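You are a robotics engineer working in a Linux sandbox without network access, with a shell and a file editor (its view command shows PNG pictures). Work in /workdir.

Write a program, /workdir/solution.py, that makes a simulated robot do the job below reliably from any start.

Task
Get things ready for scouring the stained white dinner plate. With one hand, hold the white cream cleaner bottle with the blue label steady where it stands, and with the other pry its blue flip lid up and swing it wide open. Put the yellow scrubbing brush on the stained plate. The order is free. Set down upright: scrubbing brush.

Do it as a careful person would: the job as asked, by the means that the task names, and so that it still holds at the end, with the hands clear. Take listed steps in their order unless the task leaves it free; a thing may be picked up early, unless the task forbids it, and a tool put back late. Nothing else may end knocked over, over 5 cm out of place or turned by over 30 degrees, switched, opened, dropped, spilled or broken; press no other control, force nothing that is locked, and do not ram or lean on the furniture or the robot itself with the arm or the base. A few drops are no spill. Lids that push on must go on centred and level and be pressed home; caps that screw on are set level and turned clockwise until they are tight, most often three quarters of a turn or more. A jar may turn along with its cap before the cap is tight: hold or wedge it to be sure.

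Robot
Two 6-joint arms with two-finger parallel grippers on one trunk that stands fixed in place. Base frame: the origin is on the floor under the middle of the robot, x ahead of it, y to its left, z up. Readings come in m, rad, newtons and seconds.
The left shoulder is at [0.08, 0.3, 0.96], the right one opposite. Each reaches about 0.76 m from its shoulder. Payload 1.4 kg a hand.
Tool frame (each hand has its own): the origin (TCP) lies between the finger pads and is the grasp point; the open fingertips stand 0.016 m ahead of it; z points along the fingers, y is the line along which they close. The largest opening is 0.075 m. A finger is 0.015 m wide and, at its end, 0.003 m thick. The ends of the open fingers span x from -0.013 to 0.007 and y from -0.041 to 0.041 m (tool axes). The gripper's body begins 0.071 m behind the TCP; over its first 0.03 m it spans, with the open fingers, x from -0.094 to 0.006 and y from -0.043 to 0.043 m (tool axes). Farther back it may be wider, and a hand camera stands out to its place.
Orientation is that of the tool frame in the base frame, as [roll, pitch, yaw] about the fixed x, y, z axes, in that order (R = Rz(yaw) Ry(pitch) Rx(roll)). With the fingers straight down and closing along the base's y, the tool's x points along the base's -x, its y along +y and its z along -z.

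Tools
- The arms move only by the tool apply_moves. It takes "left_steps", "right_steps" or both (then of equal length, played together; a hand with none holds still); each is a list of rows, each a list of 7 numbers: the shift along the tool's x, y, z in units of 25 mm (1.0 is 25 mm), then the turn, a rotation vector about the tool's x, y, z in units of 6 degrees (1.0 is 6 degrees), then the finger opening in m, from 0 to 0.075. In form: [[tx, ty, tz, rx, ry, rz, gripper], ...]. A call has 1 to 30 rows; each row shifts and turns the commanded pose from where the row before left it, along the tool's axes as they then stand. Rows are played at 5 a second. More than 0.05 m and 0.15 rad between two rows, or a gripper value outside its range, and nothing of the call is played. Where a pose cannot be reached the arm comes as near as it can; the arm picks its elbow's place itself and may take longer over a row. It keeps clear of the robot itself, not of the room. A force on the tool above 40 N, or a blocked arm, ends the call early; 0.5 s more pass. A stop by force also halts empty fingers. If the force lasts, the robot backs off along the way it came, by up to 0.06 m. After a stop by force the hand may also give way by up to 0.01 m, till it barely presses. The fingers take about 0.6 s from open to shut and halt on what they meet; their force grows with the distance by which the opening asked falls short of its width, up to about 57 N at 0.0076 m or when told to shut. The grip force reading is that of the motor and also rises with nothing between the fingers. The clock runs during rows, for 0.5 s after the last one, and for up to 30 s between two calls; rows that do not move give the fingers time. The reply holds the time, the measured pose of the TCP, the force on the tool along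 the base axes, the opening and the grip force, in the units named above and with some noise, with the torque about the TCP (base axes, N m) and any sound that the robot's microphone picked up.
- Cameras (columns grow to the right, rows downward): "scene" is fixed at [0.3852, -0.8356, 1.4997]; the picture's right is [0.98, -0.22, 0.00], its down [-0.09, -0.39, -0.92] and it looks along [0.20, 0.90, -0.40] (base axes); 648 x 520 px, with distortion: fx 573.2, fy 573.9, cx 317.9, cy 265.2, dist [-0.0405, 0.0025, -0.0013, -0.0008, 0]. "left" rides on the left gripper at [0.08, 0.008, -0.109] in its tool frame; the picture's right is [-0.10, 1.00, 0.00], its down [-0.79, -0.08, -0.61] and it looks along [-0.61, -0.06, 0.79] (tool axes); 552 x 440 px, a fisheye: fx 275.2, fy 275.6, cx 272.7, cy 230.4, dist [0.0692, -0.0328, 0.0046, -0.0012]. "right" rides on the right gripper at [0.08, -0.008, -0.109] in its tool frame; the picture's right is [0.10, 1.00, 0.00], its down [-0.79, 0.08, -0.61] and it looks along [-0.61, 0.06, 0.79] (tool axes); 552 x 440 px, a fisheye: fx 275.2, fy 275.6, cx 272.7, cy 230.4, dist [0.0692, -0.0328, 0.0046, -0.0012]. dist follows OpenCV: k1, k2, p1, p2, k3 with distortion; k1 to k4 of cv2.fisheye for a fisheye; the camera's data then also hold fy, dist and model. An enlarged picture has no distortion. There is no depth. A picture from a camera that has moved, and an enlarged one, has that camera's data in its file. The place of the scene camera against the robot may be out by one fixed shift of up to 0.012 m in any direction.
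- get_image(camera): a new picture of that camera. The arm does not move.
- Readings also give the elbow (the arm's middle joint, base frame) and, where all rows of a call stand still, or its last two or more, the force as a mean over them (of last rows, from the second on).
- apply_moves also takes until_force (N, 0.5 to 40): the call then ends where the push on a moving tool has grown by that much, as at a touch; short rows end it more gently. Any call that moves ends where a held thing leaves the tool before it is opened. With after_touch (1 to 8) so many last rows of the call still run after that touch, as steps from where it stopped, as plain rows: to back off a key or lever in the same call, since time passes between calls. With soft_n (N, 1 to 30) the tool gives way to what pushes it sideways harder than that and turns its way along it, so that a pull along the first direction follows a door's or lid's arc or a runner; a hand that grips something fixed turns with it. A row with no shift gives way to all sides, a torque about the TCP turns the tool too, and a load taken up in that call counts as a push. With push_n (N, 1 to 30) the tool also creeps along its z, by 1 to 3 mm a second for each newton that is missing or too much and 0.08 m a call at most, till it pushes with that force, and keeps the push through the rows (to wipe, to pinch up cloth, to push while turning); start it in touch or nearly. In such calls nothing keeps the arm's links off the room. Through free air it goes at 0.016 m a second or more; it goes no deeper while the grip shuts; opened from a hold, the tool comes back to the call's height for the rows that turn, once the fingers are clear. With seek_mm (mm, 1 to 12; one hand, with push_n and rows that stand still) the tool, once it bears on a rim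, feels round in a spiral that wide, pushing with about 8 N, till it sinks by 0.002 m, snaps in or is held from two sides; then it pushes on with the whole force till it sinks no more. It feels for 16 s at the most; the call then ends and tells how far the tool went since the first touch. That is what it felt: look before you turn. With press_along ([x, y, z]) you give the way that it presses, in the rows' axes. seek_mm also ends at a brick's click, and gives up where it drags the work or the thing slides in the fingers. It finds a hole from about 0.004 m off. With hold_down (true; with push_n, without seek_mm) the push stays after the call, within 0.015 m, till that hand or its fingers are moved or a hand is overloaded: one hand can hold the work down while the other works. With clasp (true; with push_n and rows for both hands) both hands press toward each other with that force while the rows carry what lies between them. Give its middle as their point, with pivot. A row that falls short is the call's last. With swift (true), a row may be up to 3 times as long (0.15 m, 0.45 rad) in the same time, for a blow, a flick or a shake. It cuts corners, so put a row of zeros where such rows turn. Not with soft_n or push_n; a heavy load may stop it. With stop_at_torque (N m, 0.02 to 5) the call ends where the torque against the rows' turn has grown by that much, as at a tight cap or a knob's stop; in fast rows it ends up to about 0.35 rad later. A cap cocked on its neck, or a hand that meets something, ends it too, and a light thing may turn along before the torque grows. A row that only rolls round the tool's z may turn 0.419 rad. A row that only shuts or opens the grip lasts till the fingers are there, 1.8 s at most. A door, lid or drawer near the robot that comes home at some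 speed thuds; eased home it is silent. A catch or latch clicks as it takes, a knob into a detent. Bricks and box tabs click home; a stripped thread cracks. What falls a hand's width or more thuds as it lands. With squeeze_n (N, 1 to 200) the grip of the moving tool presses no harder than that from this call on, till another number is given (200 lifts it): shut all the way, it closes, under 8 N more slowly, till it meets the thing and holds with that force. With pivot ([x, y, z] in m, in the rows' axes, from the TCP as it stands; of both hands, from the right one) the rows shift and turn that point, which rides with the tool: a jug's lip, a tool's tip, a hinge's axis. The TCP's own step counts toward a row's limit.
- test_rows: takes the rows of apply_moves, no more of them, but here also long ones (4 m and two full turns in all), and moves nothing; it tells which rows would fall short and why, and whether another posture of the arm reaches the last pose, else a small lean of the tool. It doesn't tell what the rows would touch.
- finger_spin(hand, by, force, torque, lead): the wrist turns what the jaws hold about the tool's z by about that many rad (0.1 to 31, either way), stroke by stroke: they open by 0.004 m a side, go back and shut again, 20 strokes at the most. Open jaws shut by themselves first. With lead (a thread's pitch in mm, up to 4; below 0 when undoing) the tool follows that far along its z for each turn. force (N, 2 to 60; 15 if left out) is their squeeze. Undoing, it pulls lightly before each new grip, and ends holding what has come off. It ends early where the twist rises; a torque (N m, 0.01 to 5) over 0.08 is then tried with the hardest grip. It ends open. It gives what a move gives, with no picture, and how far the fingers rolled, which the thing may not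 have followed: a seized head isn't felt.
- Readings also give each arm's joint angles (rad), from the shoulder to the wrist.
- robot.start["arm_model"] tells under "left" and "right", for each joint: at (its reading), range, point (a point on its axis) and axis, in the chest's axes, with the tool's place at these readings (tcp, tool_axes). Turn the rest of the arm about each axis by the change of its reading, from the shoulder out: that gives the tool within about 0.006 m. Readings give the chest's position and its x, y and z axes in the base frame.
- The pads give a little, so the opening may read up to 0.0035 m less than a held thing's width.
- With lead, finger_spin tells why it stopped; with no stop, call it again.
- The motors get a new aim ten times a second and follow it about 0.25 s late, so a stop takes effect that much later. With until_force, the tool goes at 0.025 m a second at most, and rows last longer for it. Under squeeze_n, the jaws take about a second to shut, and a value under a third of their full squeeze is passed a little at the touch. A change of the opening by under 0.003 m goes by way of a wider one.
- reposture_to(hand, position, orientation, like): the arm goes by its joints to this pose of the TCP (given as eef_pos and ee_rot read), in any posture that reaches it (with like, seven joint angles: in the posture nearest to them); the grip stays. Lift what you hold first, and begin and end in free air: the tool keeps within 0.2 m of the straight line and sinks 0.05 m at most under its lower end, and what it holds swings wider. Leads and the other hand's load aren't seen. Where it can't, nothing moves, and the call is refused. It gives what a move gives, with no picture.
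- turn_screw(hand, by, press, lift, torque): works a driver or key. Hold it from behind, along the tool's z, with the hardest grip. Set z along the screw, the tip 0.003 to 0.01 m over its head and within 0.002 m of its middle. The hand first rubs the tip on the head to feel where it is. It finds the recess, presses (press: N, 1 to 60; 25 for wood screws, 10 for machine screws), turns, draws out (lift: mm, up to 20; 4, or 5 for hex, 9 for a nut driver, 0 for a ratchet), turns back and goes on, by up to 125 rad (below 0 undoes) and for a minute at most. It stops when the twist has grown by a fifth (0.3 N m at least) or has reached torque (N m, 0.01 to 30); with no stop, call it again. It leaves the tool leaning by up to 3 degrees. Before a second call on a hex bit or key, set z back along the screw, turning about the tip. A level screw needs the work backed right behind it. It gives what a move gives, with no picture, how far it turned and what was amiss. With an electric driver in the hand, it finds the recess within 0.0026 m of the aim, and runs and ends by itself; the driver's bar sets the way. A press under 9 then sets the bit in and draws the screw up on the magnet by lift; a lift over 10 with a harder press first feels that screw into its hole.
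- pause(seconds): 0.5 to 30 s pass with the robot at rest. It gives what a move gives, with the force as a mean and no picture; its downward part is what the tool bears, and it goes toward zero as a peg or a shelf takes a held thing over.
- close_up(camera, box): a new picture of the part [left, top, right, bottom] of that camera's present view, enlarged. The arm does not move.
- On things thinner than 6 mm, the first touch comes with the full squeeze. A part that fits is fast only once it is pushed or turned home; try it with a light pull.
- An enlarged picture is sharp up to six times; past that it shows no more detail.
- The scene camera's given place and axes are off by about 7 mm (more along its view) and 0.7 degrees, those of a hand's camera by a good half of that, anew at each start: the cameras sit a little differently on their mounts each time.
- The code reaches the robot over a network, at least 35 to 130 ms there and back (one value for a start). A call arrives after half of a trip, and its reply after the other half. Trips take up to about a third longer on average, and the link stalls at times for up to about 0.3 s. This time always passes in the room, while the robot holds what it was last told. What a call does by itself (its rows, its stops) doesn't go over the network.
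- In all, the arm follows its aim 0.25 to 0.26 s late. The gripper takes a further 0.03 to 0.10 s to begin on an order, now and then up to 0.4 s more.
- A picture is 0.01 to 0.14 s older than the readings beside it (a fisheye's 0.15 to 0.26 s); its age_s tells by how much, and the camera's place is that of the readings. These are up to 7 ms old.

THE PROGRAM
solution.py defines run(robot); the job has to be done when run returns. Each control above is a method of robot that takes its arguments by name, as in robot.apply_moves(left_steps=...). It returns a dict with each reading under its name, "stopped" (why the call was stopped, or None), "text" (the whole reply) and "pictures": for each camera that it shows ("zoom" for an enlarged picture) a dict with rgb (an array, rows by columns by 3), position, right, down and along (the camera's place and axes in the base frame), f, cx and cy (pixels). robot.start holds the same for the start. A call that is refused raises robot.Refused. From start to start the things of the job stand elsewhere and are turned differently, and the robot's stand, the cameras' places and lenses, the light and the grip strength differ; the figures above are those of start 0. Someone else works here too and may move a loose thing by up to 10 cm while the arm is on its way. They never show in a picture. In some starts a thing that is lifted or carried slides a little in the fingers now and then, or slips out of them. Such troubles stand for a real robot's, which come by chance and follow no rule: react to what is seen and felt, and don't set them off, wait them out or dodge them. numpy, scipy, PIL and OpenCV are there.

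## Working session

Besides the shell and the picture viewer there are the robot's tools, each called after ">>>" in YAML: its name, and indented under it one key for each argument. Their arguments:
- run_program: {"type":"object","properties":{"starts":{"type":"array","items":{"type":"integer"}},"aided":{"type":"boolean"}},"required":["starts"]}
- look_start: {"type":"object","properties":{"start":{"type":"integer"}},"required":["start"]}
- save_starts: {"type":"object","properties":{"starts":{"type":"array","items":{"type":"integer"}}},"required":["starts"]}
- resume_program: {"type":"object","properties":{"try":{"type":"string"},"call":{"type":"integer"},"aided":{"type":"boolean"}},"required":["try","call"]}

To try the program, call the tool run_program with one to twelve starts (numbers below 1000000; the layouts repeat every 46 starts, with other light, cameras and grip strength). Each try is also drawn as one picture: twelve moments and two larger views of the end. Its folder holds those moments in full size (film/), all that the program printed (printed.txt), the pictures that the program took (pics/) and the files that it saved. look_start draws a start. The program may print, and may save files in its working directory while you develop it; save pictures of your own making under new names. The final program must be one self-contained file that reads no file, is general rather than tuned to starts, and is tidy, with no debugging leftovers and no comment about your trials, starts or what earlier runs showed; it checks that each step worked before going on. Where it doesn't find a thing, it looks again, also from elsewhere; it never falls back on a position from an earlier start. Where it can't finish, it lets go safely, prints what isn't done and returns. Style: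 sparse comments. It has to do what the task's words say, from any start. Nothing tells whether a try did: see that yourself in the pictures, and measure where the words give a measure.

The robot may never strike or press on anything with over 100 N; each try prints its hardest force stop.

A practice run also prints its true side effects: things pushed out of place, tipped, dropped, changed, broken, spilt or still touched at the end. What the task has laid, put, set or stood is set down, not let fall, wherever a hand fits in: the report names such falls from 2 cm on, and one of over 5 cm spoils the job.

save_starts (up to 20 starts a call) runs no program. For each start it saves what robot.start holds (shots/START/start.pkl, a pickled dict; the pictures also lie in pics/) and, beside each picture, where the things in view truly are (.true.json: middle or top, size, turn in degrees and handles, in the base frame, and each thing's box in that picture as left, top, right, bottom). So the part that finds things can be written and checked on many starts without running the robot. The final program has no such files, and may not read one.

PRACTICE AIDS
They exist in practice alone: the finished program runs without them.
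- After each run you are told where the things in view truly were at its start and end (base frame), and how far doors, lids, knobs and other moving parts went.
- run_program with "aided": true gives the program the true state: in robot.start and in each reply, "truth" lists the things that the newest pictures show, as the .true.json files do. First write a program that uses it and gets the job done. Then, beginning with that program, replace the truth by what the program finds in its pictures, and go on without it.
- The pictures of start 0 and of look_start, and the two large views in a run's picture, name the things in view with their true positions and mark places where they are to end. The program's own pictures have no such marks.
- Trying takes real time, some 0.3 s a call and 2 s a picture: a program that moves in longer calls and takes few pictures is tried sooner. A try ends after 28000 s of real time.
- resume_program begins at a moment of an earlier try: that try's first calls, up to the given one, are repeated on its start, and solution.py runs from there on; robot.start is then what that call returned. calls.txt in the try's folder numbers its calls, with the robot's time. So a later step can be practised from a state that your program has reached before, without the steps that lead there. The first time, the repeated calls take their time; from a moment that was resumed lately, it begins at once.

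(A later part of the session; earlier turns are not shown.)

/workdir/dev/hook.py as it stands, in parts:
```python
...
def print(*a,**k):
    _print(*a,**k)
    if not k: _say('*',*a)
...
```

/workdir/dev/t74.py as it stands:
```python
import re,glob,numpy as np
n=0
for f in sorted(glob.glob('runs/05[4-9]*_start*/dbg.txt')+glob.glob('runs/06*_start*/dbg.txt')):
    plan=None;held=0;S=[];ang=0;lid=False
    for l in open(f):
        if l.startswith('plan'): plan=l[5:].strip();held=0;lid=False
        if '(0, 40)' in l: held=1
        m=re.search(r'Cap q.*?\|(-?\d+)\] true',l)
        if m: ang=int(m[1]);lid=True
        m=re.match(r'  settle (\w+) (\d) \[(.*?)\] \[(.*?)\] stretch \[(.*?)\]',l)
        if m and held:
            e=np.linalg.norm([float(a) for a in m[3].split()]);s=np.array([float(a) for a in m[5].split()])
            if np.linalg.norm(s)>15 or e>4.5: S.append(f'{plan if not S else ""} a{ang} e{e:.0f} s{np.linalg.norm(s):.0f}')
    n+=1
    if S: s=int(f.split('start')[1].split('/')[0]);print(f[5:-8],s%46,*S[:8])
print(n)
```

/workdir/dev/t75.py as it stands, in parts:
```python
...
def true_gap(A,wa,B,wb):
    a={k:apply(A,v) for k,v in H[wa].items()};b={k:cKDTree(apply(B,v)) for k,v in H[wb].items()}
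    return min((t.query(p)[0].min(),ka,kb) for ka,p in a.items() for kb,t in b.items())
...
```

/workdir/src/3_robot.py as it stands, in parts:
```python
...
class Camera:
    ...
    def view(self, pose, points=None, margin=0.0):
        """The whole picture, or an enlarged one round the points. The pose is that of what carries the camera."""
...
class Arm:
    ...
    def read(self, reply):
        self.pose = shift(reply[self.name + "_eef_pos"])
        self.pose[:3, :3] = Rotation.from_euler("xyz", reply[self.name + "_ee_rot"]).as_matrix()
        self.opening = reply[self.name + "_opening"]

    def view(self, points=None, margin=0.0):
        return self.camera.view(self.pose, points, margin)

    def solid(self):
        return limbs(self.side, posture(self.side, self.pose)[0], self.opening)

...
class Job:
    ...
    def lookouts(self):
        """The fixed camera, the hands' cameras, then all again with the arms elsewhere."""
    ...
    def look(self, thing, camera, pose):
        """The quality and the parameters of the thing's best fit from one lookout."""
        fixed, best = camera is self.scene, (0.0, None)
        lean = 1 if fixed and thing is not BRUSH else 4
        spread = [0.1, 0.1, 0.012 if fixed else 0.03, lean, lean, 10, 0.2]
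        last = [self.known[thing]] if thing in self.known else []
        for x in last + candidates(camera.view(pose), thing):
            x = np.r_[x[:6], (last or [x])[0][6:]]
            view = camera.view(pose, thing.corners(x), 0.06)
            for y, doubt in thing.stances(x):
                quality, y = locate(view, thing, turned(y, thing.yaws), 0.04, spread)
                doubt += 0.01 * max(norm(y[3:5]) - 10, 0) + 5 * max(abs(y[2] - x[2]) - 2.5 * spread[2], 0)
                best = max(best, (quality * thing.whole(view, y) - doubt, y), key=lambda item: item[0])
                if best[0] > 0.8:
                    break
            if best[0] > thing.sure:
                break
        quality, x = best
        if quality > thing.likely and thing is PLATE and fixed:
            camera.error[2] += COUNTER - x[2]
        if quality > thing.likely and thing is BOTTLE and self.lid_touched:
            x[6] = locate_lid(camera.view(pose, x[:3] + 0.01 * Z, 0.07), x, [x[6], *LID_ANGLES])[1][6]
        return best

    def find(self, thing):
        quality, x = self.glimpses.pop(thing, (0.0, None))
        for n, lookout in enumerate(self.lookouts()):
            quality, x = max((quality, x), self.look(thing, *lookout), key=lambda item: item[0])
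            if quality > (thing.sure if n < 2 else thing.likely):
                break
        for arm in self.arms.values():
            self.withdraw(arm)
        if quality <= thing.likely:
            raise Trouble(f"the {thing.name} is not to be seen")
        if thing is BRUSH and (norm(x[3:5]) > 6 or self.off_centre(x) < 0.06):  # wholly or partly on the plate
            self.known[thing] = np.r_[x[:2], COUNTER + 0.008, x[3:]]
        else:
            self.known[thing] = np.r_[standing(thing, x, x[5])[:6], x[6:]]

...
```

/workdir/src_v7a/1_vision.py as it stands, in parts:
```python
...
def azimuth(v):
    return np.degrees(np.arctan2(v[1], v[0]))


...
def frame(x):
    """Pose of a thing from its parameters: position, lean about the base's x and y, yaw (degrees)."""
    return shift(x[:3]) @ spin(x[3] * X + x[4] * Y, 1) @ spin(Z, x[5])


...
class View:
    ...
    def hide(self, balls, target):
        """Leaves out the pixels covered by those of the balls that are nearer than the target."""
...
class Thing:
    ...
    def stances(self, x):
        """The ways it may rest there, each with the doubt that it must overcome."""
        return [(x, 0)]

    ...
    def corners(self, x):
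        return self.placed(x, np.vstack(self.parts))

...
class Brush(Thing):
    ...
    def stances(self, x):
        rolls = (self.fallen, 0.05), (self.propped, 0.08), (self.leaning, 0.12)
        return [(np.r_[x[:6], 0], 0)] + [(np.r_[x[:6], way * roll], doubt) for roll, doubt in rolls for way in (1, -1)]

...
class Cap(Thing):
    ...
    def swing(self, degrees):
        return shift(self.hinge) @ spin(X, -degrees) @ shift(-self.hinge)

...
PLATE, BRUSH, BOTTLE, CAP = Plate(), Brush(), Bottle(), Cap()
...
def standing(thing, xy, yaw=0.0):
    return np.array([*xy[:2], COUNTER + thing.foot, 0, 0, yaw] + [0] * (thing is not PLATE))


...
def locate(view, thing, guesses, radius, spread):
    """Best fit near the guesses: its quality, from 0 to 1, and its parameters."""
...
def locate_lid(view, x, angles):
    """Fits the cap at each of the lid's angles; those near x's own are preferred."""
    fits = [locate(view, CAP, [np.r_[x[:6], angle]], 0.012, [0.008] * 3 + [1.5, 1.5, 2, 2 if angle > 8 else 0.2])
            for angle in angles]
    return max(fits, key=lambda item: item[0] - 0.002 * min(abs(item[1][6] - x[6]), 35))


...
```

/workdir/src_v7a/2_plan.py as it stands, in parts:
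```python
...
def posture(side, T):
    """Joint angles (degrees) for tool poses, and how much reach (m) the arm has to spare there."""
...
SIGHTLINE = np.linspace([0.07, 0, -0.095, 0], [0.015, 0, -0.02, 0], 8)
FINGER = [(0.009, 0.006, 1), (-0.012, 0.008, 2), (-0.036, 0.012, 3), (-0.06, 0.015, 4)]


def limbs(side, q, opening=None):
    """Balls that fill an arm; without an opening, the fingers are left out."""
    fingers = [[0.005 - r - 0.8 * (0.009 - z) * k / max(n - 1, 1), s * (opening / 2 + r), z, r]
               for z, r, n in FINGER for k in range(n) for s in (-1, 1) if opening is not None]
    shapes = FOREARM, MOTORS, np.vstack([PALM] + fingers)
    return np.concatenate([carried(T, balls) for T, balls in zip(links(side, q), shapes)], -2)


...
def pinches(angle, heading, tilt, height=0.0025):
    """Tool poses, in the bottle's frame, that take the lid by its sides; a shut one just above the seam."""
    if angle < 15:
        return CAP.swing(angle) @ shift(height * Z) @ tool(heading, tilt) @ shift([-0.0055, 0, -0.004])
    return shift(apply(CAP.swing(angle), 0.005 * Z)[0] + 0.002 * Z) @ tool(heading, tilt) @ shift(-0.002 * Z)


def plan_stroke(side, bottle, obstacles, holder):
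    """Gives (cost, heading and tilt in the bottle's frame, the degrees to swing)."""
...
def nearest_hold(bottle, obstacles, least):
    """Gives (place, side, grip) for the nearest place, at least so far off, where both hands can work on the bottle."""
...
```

```bash
cd /workdir; cp -r src src_v7b; python - <<'E'
import sys;sys.dont_write_bytecode=True
sys.path.insert(0,'dev');from ed import *
sub(V,'''    """Fits the cap at each of the lid's angles; those near x's own are preferred."""
    fits = [locate(view, CAP, [np.r_[x[:6], angle]], 0.012, [0.008] * 3 + [1.5, 1.5, 2, 2 if angle > 8 else 0.2])
            for angle in angles]
''','''    """Fits the cap at each of the lid's angles; those near x's own are preferred."""
    spread = [0.0012 if len(angles) == 1 else 0.003] * 3 + [1.5, 1.5, 2]
    fits = [locate(view, CAP, [np.r_[x[:6], angle]], 0.012, spread + [2 if angle > 8 else 0.2]) for angle in angles]
''')
sub(R,'''            view = camera.view(pose, thing.corners(x), 0.06)
            for y, doubt in thing.stances(x):
''','''            view = camera.view(pose, thing.corners(x), 0.06)
            if fixed and thing is not BOTTLE and BOTTLE in self.known:
                view.hide(BOTTLE.solid(self.known[BOTTLE]), x[:3])
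            for y, doubt in thing.stances(x):
''')
sub(R,'''        for n, lookout in enumerate(self.lookouts()):
            quality, x = max((quality, x), self.look(thing, *lookout), key=lambda item: item[0])
''','''        for n, (camera, pose) in enumerate(self.lookouts()):
            better, seen = self.look(thing, camera, pose)
            if better > quality:
                agrees = quality > thing.likely and norm((seen - x)[:2]) < 0.08 and norm((seen - x)[6:]) < 30
                if agrees and camera is not self.scene:  # from afar, a hand's camera misjudges the place
                    seen[:2] = x[:2]
                quality, x = better, seen
''')
E
(time python dev/t75.py) 2>&1 | cut -c1-200
```

```text
25 c12.2 -1 h -36 t-26 z -34 |  4.4 h-106 t 30 +24 g 5 f-1/f-1 |  3.1 h -98 t 30 +24 g 7 |  2.5 h-106 t 30 +24 g11 |  3.2 h -82 t 36 +24 g 7
38 c16.7 -1 h  48 t-18 z -32 |  7.1 h -66 t  6 +24 g 6 f-1/f1 |  3.7 h -58 t 12 +36 g10 |  2.9 h -58 t 12 +36 g19 |  3.0 h -58 t  6 +24 g23
35 c10.2  1 h  -7 t 12 z-107 |  4.3 h  82 t-12 +24 g11 f1/f-1 |  2.7 h  82 t-18 +24 g 9 |  3.2 h  82 t-18 +24 g 8 |  4.6 h  82 t -6 +12 g 9
 7 c15.9 -1 h 120 t-26 z -34 |  6.4 h  50 t 12 +24 g 8 f-1/f-1 |  4.8 h  50 t 12 +24 g15 |  3.6 h  58 t  6 +24 g13 |  3.7 h  50 t  6 +24 g20
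27 c19.2 -1 h 108 t-26 z -34 |  6.1 h  58 t 18 +24 g 8 f-1/f1 |  4.8 h  58 t 12 +24 g 9 |  3.7 h  50 t 12 +24 g19 |  3.9 h  50 t 12 +24 g26
40 c13.5 -1 h 108 t-26 z -34 |  5.0 h  58 t 18 +36 g 8 f-1/f1 |  3.6 h  58 t 18 +36 g16 |  3.4 h  50 t 12 +36 g19 |  3.4 h  50 t 12 +36 g26
33 c16.4 -1 h  96 t-26 z -34 |  6.5 h  50 t 30 +36 g 9 f-1/f-1 |  4.9 h  50 t 24 +36 g17 |  4.7 h  50 t 30 +24 g26 |  4.5 h  50 t 30 +24 g31
14 c 3.8 -1 h 180 t 12 z-107 |  1.8 h  90 t-12 +36 g12 f-1/f1 |  1.3 h  90 t-12 +36 g12 |  1.1 h  90 t -6 +24 g16 |  1.7 h  90 t  0 +24 g17
34 c 5.3  1 h   0 t 12 z-107 |  2.4 h  98 t-12 +24 g18 f1/f-1 |  1.7 h  90 t-12 +24 g12 |  1.7 h  90 t-12 +24 g13 |  2.9 h  98 t -6 +12 g18
 6 c 5.7  1 h 180 t 12 z-107 |  3.6 h -90 t  0 +24 g12 f1/f-1 |  2.5 h -90 t  0 +24 g14 |  1.5 h -90 t  0 +24 g21 |  1.1 h -90 t  0 +24 g24
 4 c 3.1 -1 h   0 t 12 z-107 |  1.6 h -82 t 18 +36 g12 f-1/f1 |  1.1 h -82 t 18 +36 g16 |  0.8 h -74 t 18 +36 g19 |  0.9 h -74 t 18 +36 g20
43 c 4.6 -1 h   0 t  4 z -89 |  2.4 h -74 t 18 +36 g14 f-1/f1 |  1.7 h -74 t 18 +36 g17 |  1.3 h -66 t 24 +36 g23 |  1.5 h -74 t 12 +24 g28
10 c 4.7 -1 h   0 t  4 z -89 |  2.4 h -74 t 18 +36 g14 f-1/f1 |  1.8 h -74 t 18 +36 g17 |  1.5 h -74 t 12 +24 g23 |  1.5 h -74 t 12 +24 g28
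42 c 4.5  1 h   0 t 12 z-107 |  2.1 h  98 t-18 +36 g16 f1/f-1 |  1.4 h  98 t-12 +24 g17 |  1.2 h  98 t-12 +24 g19 |  2.3 h  98 t-12 +24 g14
29 c 4.3  1 h   0 t 12 z-107 |  2.0 h  98 t-18 +36 g16 f1/f-1 |  1.4 h  98 t-12 +24 g17 |  1.1 h  98 t-12 +24 g19 |  2.1 h  98 t-12 +24 g14
30 c 4.3 -1 h   0 t  4 z -89 |  2.0 h -66 t 30 +36 g15 f-1/palm |  1.8 h -66 t 24 +36 g15 |  1.2 h -66 t 24 +36 g23 |  1.6 h -66 t 24 +36 g27

real	1m17.433s
user	2m27.323s
sys	0m1.256s
```

```bash
cd /workdir; rm -rf /tmp/sA; cp -r src /tmp/sA; sed -i 's/0.005 - r - 0.8 \* (0.009 - z)/0.005 - r - 1.0 * (0.009 - z)/' /tmp/sA/2_plan.py; grep -n "0.009 - z" /tmp/sA/2_plan.py; python dev/t75.py /tmp/sA 2>&1 | cut -c1-200
```

```text
57:    fingers = [[0.005 - r - 1.0 * (0.009 - z) * k / max(n - 1, 1), s * (opening / 2 + r), z, r]
 7 c19.4 -1 h 120 t-26 z -34 | 10.0 h  50 t 18 +12 g 7 f-1/f-1 |  5.5 h  50 t 12 +24 g15 |  4.3 h  58 t  6 +24 g13 |  4.0 h  58 t  6 +24 g18
27 c14.9 -1 h 120 t-26 z -34 |  7.2 h  50 t 18 +24 g 7 f-1/f-1 |  4.7 h  58 t 18 +24 g15 |  3.2 h  58 t 12 +24 g20 |  2.9 h  58 t 12 +24 g26
33 c19.0 -1 h  96 t-26 z -34 |  9.1 h  50 t 24 +36 g10 f-1/f-1 |  5.3 h  50 t 24 +36 g17 |  4.9 h  50 t 30 +24 g26 |  4.5 h  50 t 24 +36 g32
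38 c18.2 -1 h  48 t-26 z -34 |  4.0 h -58 t 12 +36 g11 f-1/f1 |  3.2 h -58 t 12 +36 g17 |  2.5 h -58 t 12 +36 g26 |  2.9 h -58 t  6 +24 g27
40 c16.8 -1 h 108 t-26 z -34 |  7.9 h  66 t 24 +24 g11 f-1/f-1 |  4.3 h  58 t 24 +24 g16 |  3.6 h  58 t 24 +24 g27 |  3.5 h  50 t 12 +36 g26
 4 c 5.3 -1 h   0 t 12 z-107 |  3.0 h -82 t 18 +36 g12 f-1/f1 |  2.2 h -74 t 18 +36 g14 |  1.6 h -74 t 18 +36 g19 |  2.0 h -74 t 18 +36 g20
35 c11.6 -1 h  14 t 12 z-110 |  6.2 h -58 t 12 +24 g12 f-1/palm |  4.8 h -66 t  6 +24 g14 |  3.5 h -66 t  0 +24 g17 |  3.4 h -66 t  0 +24 g19
14 c 6.1 -1 h 180 t 12 z-107 |  3.4 h 106 t 12 +24 g13 f-1/f1 |  2.3 h  98 t  6 +24 g17 |  1.9 h  98 t  0 +24 g16 |  2.4 h  98 t  0 +24 g15
43 c 6.2 -1 h   0 t 12 z-107 |  3.2 h -66 t 24 +36 g14 f-1/palm |  2.3 h -66 t 24 +36 g20 |  1.8 h -66 t 24 +36 g24 |  2.3 h -66 t 24 +36 g20
10 c 6.2 -1 h   0 t 12 z-107 |  3.4 h -66 t 24 +36 g14 f-1/palm |  2.5 h -74 t 18 +36 g14 |  2.0 h -66 t 18 +36 g19 |  2.4 h -74 t 12 +24 g20
31 c 3.5 -1 h   0 t 12 z-107 |  2.0 h -90 t 24 +36 g16 f-1/f1 |  1.2 h -82 t 30 +36 g23 |  0.6 h -82 t 30 +36 g27 |  1.5 h -82 t 30 +36 g24
25 c15.5 -1 h -21 t  4 z-109 |  1.0 h -90 t 30 +36 g17 f-1/palm |  0.5 h -90 t 30 +36 g21 |  0.4 h -90 t 30 +36 g26 |  0.9 h -90 t 36 +36 g22
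 1 c 3.2 -1 h   0 t 12 z-107 |  1.7 h -90 t 30 +36 g19 f-1/f1 |  1.0 h -90 t 30 +36 g23 |  0.6 h -82 t 30 +36 g27 |  1.5 h -82 t 30 +36 g24
26 c 3.2 -1 h   0 t 12 z-107 |  1.7 h -90 t 30 +36 g19 f-1/f1 |  1.0 h -90 t 30 +36 g23 |  0.6 h -90 t 30 +36 g26 |  1.5 h -82 t 30 +36 g24
 3 c 3.2 -1 h   0 t 12 z-107 |  1.7 h -90 t 30 +36 g19 f-1/f1 |  1.0 h -90 t 30 +36 g23 |  0.6 h -82 t 30 +36 g27 |  1.5 h -82 t 30 +36 g24
37 c 3.4 -1 h   0 t 12 z-107 |  1.9 h -90 t 30 +36 g19 f-1/f1 |  1.2 h -82 t 30 +36 g23 |  0.6 h -82 t 30 +36 g27 |  1.5 h -82 t 30 +36 g24
```

```bash
cd /workdir; python dev/t74.py | cut -c1-220; ls runs | tail -30
```

```text
054_start212 28 hold 1.8 -1 h180 t12 r0 z-107 a100 e5 s1
055_start226 42 hold 4.8 1 h0 t12 r0 z-107 a0 e4 s20  a0 e3 s25  a0 e4 s26  a0 e4 s26
055_start229 45 hold 1.6 1 h180 t4 r0 z-89 a50 e5 s8
055_start234 4 hold 3.4 -1 h0 t12 r0 z-107 a24 e5 s3
055_start240 10 hold 5.7 -1 h0 t12 r0 z-107 a34 e5 s5
056_start145 7 hold 14.1 1 h-7 t12 r0 z-107 a142 e11 s11
056_start173 35 hold 9.9 -1 h7 t4 r0 z-89 a0 e9 s30  a0 e9 s31  a0 e9 s31  a0 e9 s3  a0 e9 s12  a26 e10 s32  a20 e25 s10  a65 e9 s2
056_start263 33 hold 13.7 -1 h108 t-26 r0 z-34 a0 e3 s15  a0 e3 s24  a0 e5 s12  a0 e5 s20
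056_start265 35 hold 10.4 -1 h7 t4 r0 z-89 a0 e2 s20  a0 e2 s22  a0 e3 s24  a0 e2 s23  a29 e6 s4
059_start481 21 hold 2.7 1 h180 t12 r0 z-107 a0 e5 s1
060_start562 10 hold 5.7 -1 h0 t12 r0 z-107 a33 e6 s3
060_start577 25 hold 2.5 -1 h0 t4 r0 z-89 a5 e8 s5  a0 e6 s3  a0 e5 s2
060_start579 27 hold 12.9 -1 h120 t-26 r0 z-34 a0 e2 s18  a0 e3 s25  a19 e6 s6
060_start597 45 hold 1.7 1 h180 t12 r0 z-107 a47 e6 s4  a46 e6 s8
065_start855 27 hold 21.8 -1 h108 t-26 r0 z-34 a136 e5 s3
065_start881 7 hold 18.2 -1 h108 t-26 r0 z-34 a0 e6 s7  a0 e5 s3
065_start927 7 hold 18.7 -1 h108 t-26 r0 z-34 a0 e4 s19  a0 e1 s21  a85 e5 s3
065_start973 7 hold 17.8 -1 h108 t-26 r0 z-34 a26 e5 s6
066_start1020 8 hold 5.8 1 h0 t12 r0 z-107 a129 e6 s5
066_start1045 33 hold 16.3 -1 h96 t-26 r0 z-34 a0 e2 s15  a17 e1 s16  a51 e1 s15  a87 e0 s15  a108 e1 s17  a109 e2 s15
066_start1047 35 hold 11.0 -1 h7 t4 r0 z-89 a0 e4 s15  a0 e4 s26  a0 e3 s25  a0 e3 s24  a0 e2 s24  a22 e10 s21  a15 e15 s37  a10 e10 s32
066_start1050 38 hold 18.4 -1 h48 t-18 r0 z-32 a65 e7 s6
066_start1052 40 hold 13.6 -1 h108 t-26 r0 z-34 a0 e5 s3
069_start1157 7 hold 21.3 -1 h108 t-26 r0 z-34 a0 e3 s22  a0 e3 s26  a0 e9 s25  a8 e2 s21  a29 e6 s2
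069_start1158 8 hold 6.9 1 h0 t12 r0 z-107 a77 e7 s2  a131 e5 s7
069_start1177 27 hold 17.5 -1 h108 t-26 r0 z-34 a21 e5 s2
069_start1185 35 hold 9.5 -1 h7 t4 r0 z-89 a0 e7 s21  a0 e6 s28  a0 e6 s28  a0 e6 s28  a0 e7 s29  a17 e6 s29  a0 e12 s1  a11 e6 s27
069_start1190 40 hold 21.5 -1 h108 t-26 r0 z-34 a0 e3 s22  a0 e8 s15  a0 e2 s21  a0 e3 s25  a0 e3 s26  a0 e4 s25  a0 e5 s6
79
065_start953
065_start973
065_start993
065_start999
066_start1020
066_start1037
066_start1039
066_start1045
066_start1047
066_start1050
066_start1052
066_start1085
066_start1096
066_start861
066_start901
066_start907
067_start1085
068_start1085
069_start1085
069_start1154
069_start1157
069_start1158
069_start1175
069_start1177
069_start1183
069_start1185
069_start1188
069_start1190
069_start1223
069_start1269
```

```bash
cd /workdir; rm -rf /tmp/sB; cp -r src /tmp/sB; python - <<'E'
import sys;sys.dont_write_bytecode=True
sys.path.insert(0,'dev');from ed import *
P='/tmp/sB/2_plan.py'
sub(P,'''FINGER = [(0.009, 0.006, 1), (-0.012, 0.008, 2), (-0.036, 0.012, 3), (-0.06, 0.015, 4)]
''','''FINGER = np.vstack([np.linspace([0.006 - r, r, z, r], [1.1 * z - 0.017, 0.006, z, 0.006], n)
                    for z, r, n in ((0.009, 0.006, 1), (-0.012, 0.008, 2), (-0.034, 0.011, 4), (-0.057, 0.014, 5))])
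''')
sub(P,'''    fingers = [[0.005 - r - 0.8 * (0.009 - z) * k / max(n - 1, 1), s * (opening / 2 + r), z, r]
               for z, r, n in FINGER for k in range(n) for s in (-1, 1) if opening is not None]
''','''    fingers = [(FINGER + [0, opening / 2, 0, 0]) * [1, s, 1, 1] for s in (-1, 1) if opening is not None]
''')
E
python dev/t75.py /tmp/sB 2>&1 | cut -c1-200
```

```text
35 c10.4 -1 h   7 t 12 z-107 |  5.6 h -66 t  6 +24 g 3 f-1/palm |  4.2 h -66 t  6 +24 g10 |  3.2 h -66 t  0 +24 g14 |  2.3 h -66 t  0 +24 g20
10 c 4.7 -1 h   0 t 12 z-107 |  2.4 h -74 t 18 +36 g 7 f-1/palm |  1.8 h -74 t 18 +36 g14 |  1.5 h -74 t 12 +24 g19 |  1.5 h -74 t 12 +24 g20
42 c 4.6  1 h   0 t  4 z -89 |  1.7 h  98 t-18 +36 g17 f1/f-1 |  1.7 h 106 t-18 +24 g25 |  1.5 h  98 t-12 +24 g25 |  2.8 h  82 t -6 +24 g 8
 7 c22.9 -1 h 120 t-26 z -34 | 14.9 h  50 t 12 +24 g 8 f-1/f-1 |  5.4 h  50 t 12 +24 g15 |  4.0 h  58 t  6 +24 g13 |  3.5 h  58 t  6 +24 g18
 6 c 6.0  1 h 180 t 12 z-107 |  4.0 h -98 t  6 +24 g 8 f1/f-1 |  2.6 h -90 t  0 +24 g14 |  1.6 h -90 t  0 +24 g21 |  1.1 h -98 t  6 +36 g21
27 c19.3 -1 h 120 t-26 z -34 | 12.0 h  82 t 24 +12 g12 f-1/f-1 |  4.0 h  66 t 12 +24 g 8 |  2.5 h  66 t 12 +24 g19 |  2.8 h  58 t 12 +24 g26
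14 c 4.5 -1 h 180 t 12 z-107 |  2.5 h  90 t  0 +24 g13 f-1/f1 |  1.5 h  90 t  0 +24 g17 |  1.2 h  90 t -6 +24 g16 |  1.7 h  90 t -6 +24 g10
40 c19.4 -1 h 108 t-26 z -34 | 11.1 h  66 t 18 +36 g10 palm/f1 |  3.9 h  66 t 24 +24 g18 |  3.1 h  58 t 18 +24 g26 |  2.9 h  58 t 24 +24 g32
38 c19.4 -1 h  48 t-26 z -34 |  5.0 h -50 t 18 +36 g12 f-1/f1 |  3.7 h -58 t 12 +36 g17 |  2.9 h -58 t 12 +36 g26 |  3.1 h -58 t  6 +24 g27
33 c19.0 -1 h  96 t-26 z -34 |  9.6 h  58 t 24 +36 g12 f-1/f-1 |  5.1 h  50 t 18 +36 g18 |  3.8 h  50 t 24 +36 g27 |  3.5 h  50 t 24 +36 g32
 4 c 3.3 -1 h   0 t 12 z-107 |  1.8 h -82 t 18 +36 g12 f-1/f1 |  1.2 h -82 t 18 +36 g16 |  0.9 h -74 t 18 +36 g19 |  1.0 h -74 t 18 +36 g20
43 c 4.8 -1 h   7 t 12 z-107 |  1.9 h -74 t 18 +36 g14 f-1/palm |  1.3 h -74 t 18 +36 g19 |  1.2 h -74 t 18 +36 g26 |  1.2 h -74 t 12 +24 g27
29 c 4.3  1 h   0 t  4 z -89 |  1.6 h  98 t-18 +36 g17 f1/f-1 |  1.7 h  98 t-12 +24 g22 |  1.4 h  98 t-12 +24 g25 |  2.4 h  90 t -6 +24 g15
34 c 5.6  1 h   0 t  4 z -89 |  2.1 h  98 t-24 +36 g15 f1/f-1 |  1.9 h 106 t-18 +24 g25 |  2.0 h  90 t-12 +24 g19 |  3.2 h  98 t -6 +12 g24
19 c 2.7 -1 h   0 t 12 z-107 |  1.4 h -82 t 24 +36 g15 f-1/palm |  0.8 h -82 t 24 +36 g19 |  0.6 h -74 t 30 +36 g27 |  0.9 h -74 t 24 +36 g22
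31 c 2.1 -1 h   0 t 12 z-107 |  1.1 h -90 t 24 +36 g16 f-1/f1 |  0.6 h -90 t 24 +36 g21 |  0.3 h -90 t 24 +36 g26 |  0.7 h -82 t 24 +36 g23
```

```bash
cd /workdir; cat > dev/t76.py <<'E'
import sys
exec(open('dev/t75.py').read().split("def one(s)")[0])
def one(s):
    rng=np.random.default_rng(s);T=LAY[s];b=T['cream cleaner'];pl=standing(PLATE,T['dinner plate']['centre']);out=f'{s:2d}'
    for n in range(5):
        x=standing(BOTTLE,np.array(b['centre'][:2])+rng.normal(size=2)*0.009,b['yaw']+rng.normal()*2.5)
        obs=np.vstack([PLATE.solid(pl),BRUSH.solid(standing(BRUSH,pl,10))])
        place,side,grip=nearest_hold(x,obs,0);d=norm(place-x);x=place
        Hd=frame(x)@grip;hb=limbs(side,posture(side,Hd)[0],0.046);G=[]
        for ang in (0,25,112):
            c,h,t,turn=plan_stroke(-side,np.r_[x[:6],ang],obs,hb);S=frame(x)@pinches(ang,h,t);E=frame(x)@CAP.swing(turn)@pinches(ang,h,t)
            G.append(min(true_gap(P,0.06,Hd,0.046) for P in (S,E))[0]*1000)
        out+=f' | d{d*100:.0f} {side:2d} h{azimuth(grip[:3,2]):4.0f} z{-grip[2,3]*1000:3.0f} r{posture(side,Hd)[1]*1000:3.0f} g'+'/'.join('%.0f'%g for g in G)
    return out
if __name__=='__main__':
    from multiprocessing import Pool
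    for o in Pool(2).map(one,[7,27,33,40,38,25,35,42,10,6,14,34],1): print(o)
E
python dev/t76.py src; echo; python dev/t76.py /tmp/sA
```

```text
 7 | d0 -1 h 120 z 34 r 11 g8/15/20 | d0  1 h  -7 z107 r131 g23/19/10 | d0 -1 h 108 z 34 r 35 g8/9/26 | d0 -1 h 108 z 34 r 40 g8/9/26 | d0 -1 h 108 z 34 r 42 g8/9/18
27 | d6 -1 h 108 z 34 r 17 g8/16/26 | d4 -1 h 108 z 34 r 12 g8/16/26 | d5 -1 h 108 z 34 r 15 g8/16/26 | d3 -1 h 108 z 34 r 11 g8/16/26 | d3 -1 h 108 z 34 r 13 g8/16/26
33 | d0 -1 h  96 z 34 r 14 g10/17/31 | d0 -1 h  96 z 34 r 21 g9/17/31 | d0 -1 h  96 z 32 r  8 g4/12/30 | d0 -1 h  96 z 34 r 23 g10/17/31 | d0 -1 h  96 z 34 r 17 g10/17/31
40 | d0 -1 h 120 z 34 r 24 g8/16/26 | d0 -1 h 120 z 34 r 13 g8/16/26 | d0 -1 h 108 z 34 r 10 g8/16/26 | d0 -1 h 108 z 34 r 19 g8/16/32 | d0 -1 h 120 z 34 r 12 g8/16/26
38 | d1 -1 h  48 z 32 r 11 g6/10/23 | d1 -1 h  36 z 34 r 11 g12/15/25 | d0 -1 h  48 z 32 r 14 g7/10/23 | d2 -1 h  36 z 34 r 13 g12/17/25 | d0 -1 h  48 z 34 r 15 g11/17/27
25 | d0 -1 h -36 z 34 r 14 g5/7/7 | d0 -1 h -21 z 89 r 14 g6/11/14 | d0 -1 h -48 z 34 r 13 g3/13/12 | d0 -1 h -36 z 34 r  4 g3/7/11 | d0 -1 h -36 z 34 r 11 g5/7/7
35 | d0 -1 h   7 z107 r102 g9/11/22 | d0 -1 h   7 z 89 r 95 g10/13/28 | d0  1 h  -7 z107 r125 g11/9/9 | d0  1 h  -7 z107 r114 g11/9/9 | d0 -1 h  14 z110 r 83 g12/13/19
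42 | d0  1 h   0 z107 r 34 g12/17/17 | d0  1 h   0 z107 r 22 g16/17/14 | d0  1 h   0 z107 r 38 g16/17/14 | d0  1 h   0 z107 r 52 g16/17/14 | d0  1 h   0 z107 r 46 g12/17/14
10 | d0 -1 h   0 z 89 r 59 g14/17/28 | d0 -1 h   0 z 89 r 52 g14/17/28 | d0 -1 h   0 z 89 r 43 g14/17/28 | d0 -1 h   0 z 89 r 55 g14/17/28 | d0 -1 h   0 z 89 r 49 g14/15/28
 6 | d0  1 h 180 z107 r217 g12/14/24 | d0  1 h 173 z107 r225 g11/15/28 | d0  1 h 173 z107 r220 g11/15/28 | d0  1 h 180 z107 r218 g12/14/24 | d0  1 h 180 z107 r229 g12/14/25
14 | d0 -1 h 180 z107 r 32 g12/14/10 | d0 -1 h 180 z107 r 54 g12/14/18 | d0 -1 h 180 z107 r 31 g12/19/18 | d0 -1 h 180 z107 r 20 g13/14/17 | d0 -1 h 180 z 89 r 28 g14/20/10
34 | d0  1 h   0 z107 r158 g12/12/10 | d0  1 h   0 z107 r161 g20/12/18 | d0  1 h   0 z107 r163 g18/12/18 | d0  1 h   0 z107 r169 g18/12/18 | d0  1 h   0 z107 r160 g12/17/18

 7 | d0 -1 h 120 z 34 r 11 g7/15/18 | d0  1 h  -7 z107 r131 g23/21/7 | d0 -1 h 108 z 34 r 35 g8/9/26 | d0 -1 h 108 z 34 r 40 g8/9/26 | d0 -1 h 108 z 34 r 42 g8/9/18
27 | d6 -1 h 108 z 34 r 17 g8/16/26 | d5 -1 h 120 z 34 r 16 g7/16/26 | d5 -1 h 108 z 34 r 15 g8/16/26 | d4 -1 h 120 z 34 r 18 g7/15/26 | d3 -1 h 108 z 34 r 13 g8/16/26
33 | d0 -1 h  96 z 34 r 14 g10/17/32 | d0 -1 h  96 z 34 r 21 g10/17/32 | d1 -1 h  96 z 34 r 14 g10/17/31 | d0 -1 h  96 z 34 r 23 g10/17/32 | d0 -1 h  96 z 34 r 17 g10/17/32
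40 | d0 -1 h 120 z 34 r 24 g6/16/26 | d0 -1 h 120 z 34 r 13 g7/17/26 | d0 -1 h 108 z 34 r 10 g11/16/26 | d0 -1 h 120 z 34 r 11 g6/17/26 | d0 -1 h 120 z 34 r 12 g7/17/26
38 | d1 -1 h  48 z 34 r  8 g11/17/27 | d1 -1 h  36 z 34 r 11 g12/15/25 | d0 -1 h  48 z 34 r 11 g11/17/27 | d2 -1 h  36 z 34 r 13 g12/15/25 | d0 -1 h  48 z 34 r 15 g11/17/27
25 | d0 -1 h -21 z109 r  5 g17/21/20 | d0 -1 h -21 z 89 r 14 g17/17/14 | d0 -1 h -48 z 34 r 13 g6/11/14 | d1 -1 h -36 z 34 r 14 g5/11/14 | d0 -1 h -36 z 34 r 11 g8/11/14
35 | d0 -1 h   7 z110 r 93 g10/10/16 | d0 -1 h  14 z110 r 84 g12/13/19 | d0 -1 h  14 z110 r108 g12/19/22 | d0  1 h  -7 z 89 r129 g23/24/6 | d0 -1 h  14 z110 r 83 g12/13/19
42 | d0  1 h   0 z 89 r 49 g24/25/18 | d0  1 h   0 z 89 r 36 g24/27/30 | d0  1 h   0 z 89 r 52 g24/27/30 | d0  1 h  -7 z 89 r 60 g21/30/19 | d0  1 h   0 z 89 r 60 g24/25/30
10 | d0 -1 h   0 z107 r 45 g14/14/20 | d0 -1 h   0 z107 r 38 g14/14/20 | d0 -1 h   0 z107 r 30 g14/14/20 | d0 -1 h   0 z107 r 41 g14/14/20 | d0 -1 h   0 z107 r 36 g14/17/20
 6 | d0  1 h 173 z 89 r230 g20/25/32 | d0  1 h 173 z 89 r241 g20/21/32 | d0  1 h 173 z 89 r236 g20/21/34 | d0  1 h 173 z 89 r233 g20/25/32 | d0  1 h 173 z 89 r245 g22/25/32
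14 | d0 -1 h 180 z107 r 32 g12/14/15 | d0 -1 h 180 z107 r 54 g14/19/21 | d0 -1 h 180 z107 r 31 g13/17/15 | d0 -1 h 180 z107 r 20 g13/17/15 | d0 -1 h 180 z107 r 13 g13/14/15
34 | d0  1 h   0 z 89 r173 g22/25/10 | d0  1 h   0 z 89 r176 g22/25/24 | d0  1 h   0 z 89 r179 g22/25/24 | d0  1 h   0 z 89 r185 g22/25/24 | d0  1 h   0 z 89 r175 g22/25/24
```

```bash
cd /workdir; for r in 069_start1185 069_start1190 069_start1157 066_start1047 055_start226; do echo == $r; awk '/plan hold/{p=1} p' runs/$r/dbg.txt | awk '/\(0, 40\)/{h=1} h' | grep -E "settle|jaws" | head -14 | cut -c1-110; done
```

```text
== 069_start1185
  c115 jaws right (0, 40) 0.0463 [-0.2  0.5  0.2] [-0.2 -0.   0.1]
  settle left 2 [ 0.7  1.3 -0.8] [-0.3  0.1  0. ] stretch [ 1. -1. -0.]
  settle left 1 [-0.8 -1.   0.6] [0.1 0.  0.1] stretch [ 2. -0. -1.]
  settle left 3 [ 0.8  5.9 -2.7] [-1.1  0.2  0.5] stretch [-14. -16.  -2.]
  settle left 3 [ 0.3  5.2 -3.1] [ 0.3 -0.2 -0.1] stretch [-20. -20.  -2.]
  settle left 3 [ 1.1  5.2 -3.7] [ 0.5 -0.  -0.3] stretch [-20. -20.   2.]
  settle left 3 [-0.2  4.9 -3.3] [ 0.5 -0.3 -0.1] stretch [-20. -20.   0.]
  settle left 3 [-0.2  5.1 -4.1] [0.2 0.3 0.1] stretch [-20. -21.  -1.]
  c164 jaws left (0, 200) 0.0392 [ 2.  -1.1  0.7] [ 1.2  0.  -0.7]
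  settle left 3 [ 1.7  5.5 -2.8] [-0.   0.1  0.1] stretch [-19. -21.   5.]
  settle left 3 [  2.5 -11.5  -4.2] [ 1.  -0.1 -0.3] stretch [ 0.  0. -1.]
  settle left 1 [-0.1 -1.  -1.4] [ 0.2  0.1 -0.1] stretch [ 2. -1. -1.]
  settle left 3 [-1.3  0.6  0.2] [-0.1 -0.5  0. ] stretch [ 1. -1. -5.]
  c192 jaws left (0, 200) 0.0388 [ 0.7 -1.2 -0.1] [ 0.5  0.  -0.2]
== 069_start1190
  c98 jaws right (0, 40) 0.0392 [-10.9   0.1   1.9] [-0.2 -2.3 -0.6]
  settle left 3 [-3.7 -0.1 -0.4] [ 0.1 -0.7 -0.3] stretch [ -2.  -0. -11.]
  settle left 3 [-2.8  0.3  0.1] [-0.3 -0.5 -0.3] stretch [ -6.  -1. -21.]
  settle left 3 [2.6 5.7 4.8] [-1.4  0.  -0. ] stretch [ -2.  -1. -15.]
  settle left 3 [-2.  -0.1 -0.1] [-0.1 -0.4 -0.2] stretch [ -8.  -8. -18.]
  settle left 3 [-2.9 -0.4 -0.8] [0.3 0.1 0.1] stretch [ -8.  -6. -23.]
  settle left 3 [-3.2 -0.1 -0.4] [ 0.2 -0.1 -0. ] stretch [ -8.  -4. -24.]
  settle left 3 [-3.6 -0.1 -0.5] [-0.   0.1  0.1] stretch [ -7.  -2. -24.]
  c153 jaws left (0, 200) 0.0392 [-3.1  1.8 -0.1] [-0.1  0.2  0.2]
  settle left 3 [5.1 0.7 0.8] [-0.   1.   0.3] stretch [-2. -1. -6.]
  settle left 1 [ 1.1 -0.   0.1] [-0.2  0.1  0.2] stretch [-1. -1. -5.]
  settle left 1 [ 0.  -0.1  0.2] [ 0.2  0.1 -0.2] stretch [-2. -1. -5.]
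  settle left 1 [-1.4  0.1  0.4] [-0.2 -0.4  0.1] stretch [-2. -1. -6.]
  c173 jaws left (0, 200) 0.0389 [ 0.3  0.8 -0.2] [-0.1  0.1  0.1]
== 069_start1157
  c152 jaws right (0, 40) 0.0455 [-6.1 -0.4  1.7] [-0.2 -1.  -1. ]
  settle left 3 [-1.7 -0.5  0.3] [ 0.1 -0.3  0.1] stretch [-1. -1. -1.]
  settle left 1 [0.8 0.2 0.2] [-0.  -0.1 -0.1] stretch [-1. -1. -1.]
  settle left 1 [-1.7  0.4 -0.1] [-0.   0.1 -0.2] stretch [-1. -2. -2.]
  settle left 1 [-0.8  1.4 -0.8] [0.1 0.  0.2] stretch [ 0. -3. -3.]
  settle left 3 [-3.1 -0.9 -0.1] [ 0.3 -0.4 -0.5] stretch [ -3.  -0. -12.]
  settle left 3 [-2.7  0.2 -0.9] [-0.2 -0.3 -0.5] stretch [ -5.  -1. -21.]
  settle left 3 [-3.1 -0.3 -0.4] [ 0.1  0.2 -0.1] stretch [ -5.  -1. -25.]
  c195 jaws left (0, 200) 0.0392 [-2.3  1.5 -0.8] [-0.5  0.1 -0.1]
  settle left 3 [4.3 6.7 3.3] [-1.6  0.4  0.6] stretch [ -3. -25.  -4.]
  settle right 3 [-1.5 -0.5  0.2] [-0.1 -0.1  0.1] stretch [-3.  1.  6.]
  settle right 2 [ 0.3  0.1 -0.8] [ 0.1 -0.1  0.2] stretch [-1.  2. -2.]
  settle right 1 [-1.3 -0.5  1.1] [-0.2  0.1  0.1] stretch [-2.  2. -4.]
  c241 jaws right (0, 40) 0.0451 [-4.7  0.   1.2] [-0.1 -0.9 -0.8]
== 066_start1047
  c156 jaws right (0, 40) 0.0462 [ 1.3 -0.5 -0.6] [ 0.2  0.3 -0.1]
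  settle left 2 [1.6 0.1 0.2] [0.2 0.1 0.1] stretch [ 0.  0. -0.]
  settle left 2 [-1.4  0.1  0.6] [ 0.  -0.1  0.3] stretch [-1.  2. -2.]
  settle left 3 [-3.7  1.1  0.3] [-0.2 -0.4  0.3] stretch [ -0.   1. -15.]
  settle left 3 [-4.   0.8 -0. ] [-0.3 -0.5  0.5] stretch [  1.   2. -26.]
  settle left 3 [-2.6 -0.2 -0.1] [ 0.3  0.  -0.6] stretch [  0.   1. -25.]
  settle left 3 [-2.2 -1.   0.9] [ 0.7 -0.1 -0.4] stretch [  1.   3. -24.]
  settle left 2 [-1.7 -0.1 -0.4] [ 0.1  0.2 -0.5] stretch [  2.   2. -24.]
  c205 jaws left (0, 200) 0.0389 [-0.7  2.5 -0. ] [-0.6  0.1  0.4]
  settle left 3 [ 6.6  6.4 -3.3] [-1.4  0.1 -0.2] stretch [-16. -14.   3.]
  settle left 3 [ 2.  12.9 -7.5] [-0.7 -0.1  0.5] stretch [-27. -23.  10.]
  settle left 3 [ 0.4  8.7 -4.6] [-0.5  0.1 -0.3] stretch [-24. -21.   4.]
  settle left 3 [ 0.9  9.6 -3.7] [ 0.   0.1 -0.1] stretch [-25. -20.   3.]
  c237 jaws left (0, 200) 0.0393 [1.1 0.5 1.6] [ 1.8  0.2 -0.2]
== 055_start226
  c91 jaws left (0, 40) 0.0454 [-0.  -0.1  0. ] [-0.2  0.2 -0. ]
  settle right 2 [-0.7  0.8  0.7] [-0.2 -0.2  0.1] stretch [ 2. -2. -1.]
  settle right 1 [-0.2 -1.6 -0.9] [0.4 0.  0.1] stretch [ 2. -1. -2.]
  settle right 3 [ 3.4 -1.1 -1.2] [0.2 0.5 0.4] stretch [-1.  2.  1.]
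  settle right 3 [ 1.4 -3.6 -1.6] [ 0.5  0.2 -0.2] stretch [-9. 15.  9.]
  settle right 3 [-1.4 -2.9 -0.4] [ 0.  -0.3 -0.2] stretch [-12.  21.   5.]
  settle right 3 [-1.9 -3.3 -0.8] [ 0.2 -0.1  0.3] stretch [-11.  23.  -3.]
  settle right 3 [-2.5 -3.3 -0.2] [-0.1 -0.2 -0.1] stretch [-10.  22.  -9.]
  c140 jaws right (0, 200) 0.0389 [-1.2  0.2  1.3] [-0.3 -0.  -0. ]
  settle right 3 [1.8 1.5 0.6] [-0.2  0.   0.2] stretch [ 1. -1.  4.]
  settle right 1 [0.2 0.6 0.1] [-0.4 -0.1 -0.1] stretch [ 1. -2.  4.]
  c154 jaws right (0, 10) 0.0393 [-0.4 -1.4 -0.3] [ 0.6 -0.   0.1]
  settle right 1 [ 0.7 -0.5  0.6] [0.5 0.1 0.1] stretch [ 0. -2.  4.]
  settle right 1 [ 0.4  0.2 -0.8] [ 0.   0.1 -0. ] stretch [ 1. -2.  5.]
```

```bash
cd /workdir; python - <<'E'
import re,glob,numpy as np
S=[]
for f in sorted(glob.glob('runs/06[569]*_start*/dbg.txt')+glob.glob('runs/060*_start*/dbg.txt')):
    held=0
    for l in open(f):
        if l.startswith('plan'): held=0
        if '(0, 40)' in l: held=1
        m=re.match(r'  settle (\w+) (\d) \[(.*?)\] \[(.*?)\] stretch \[(.*?)\]',l)
        if m: S.append([held,int(m[2]),np.linalg.norm([float(a) for a in m[3].split()]),*[float(a) for a in m[5].split()]])
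S=np.array(S)
for h in (0,1):
    A=S[S[:,0]==h];n=np.linalg.norm(A[:,3:],axis=1)
    print(h,len(A),'norm pct',np.percentile(n,[50,75,90,95,98,99,100]).round(),'horiz',np.percentile(np.linalg.norm(A[:,3:5],axis=1),[50,75,90,95,98,99,100]).round(),'z',np.percentile(A[:,5],[0,1,2,5,50,95,98,99,100]))
    print(np.histogram(n,np.arange(0,40,2))[0])
E
```

```text
0 711 norm pct [ 3.  6. 20. 23. 26. 29. 31.] horiz [1. 2. 4. 4. 5. 5. 9.] z [-31.  -20.  -11.   -5.    1.   23.   25.8  28.9  30. ]
[201 244  78  33  26   8  13  16   8  11  18  22  15   6   8   4   0   0
   0]
1 850 norm pct [ 4.  5.  9. 16. 27. 29. 38.] horiz [ 2.  3.  4.  7. 12. 28. 38.] z [-30.   -25.51 -23.02  -6.55   2.     7.     9.    10.    17.  ]
[145 317 190  89  29  14  12  11   3   3   7   0  10   5   8   1   3   1
   2]
```

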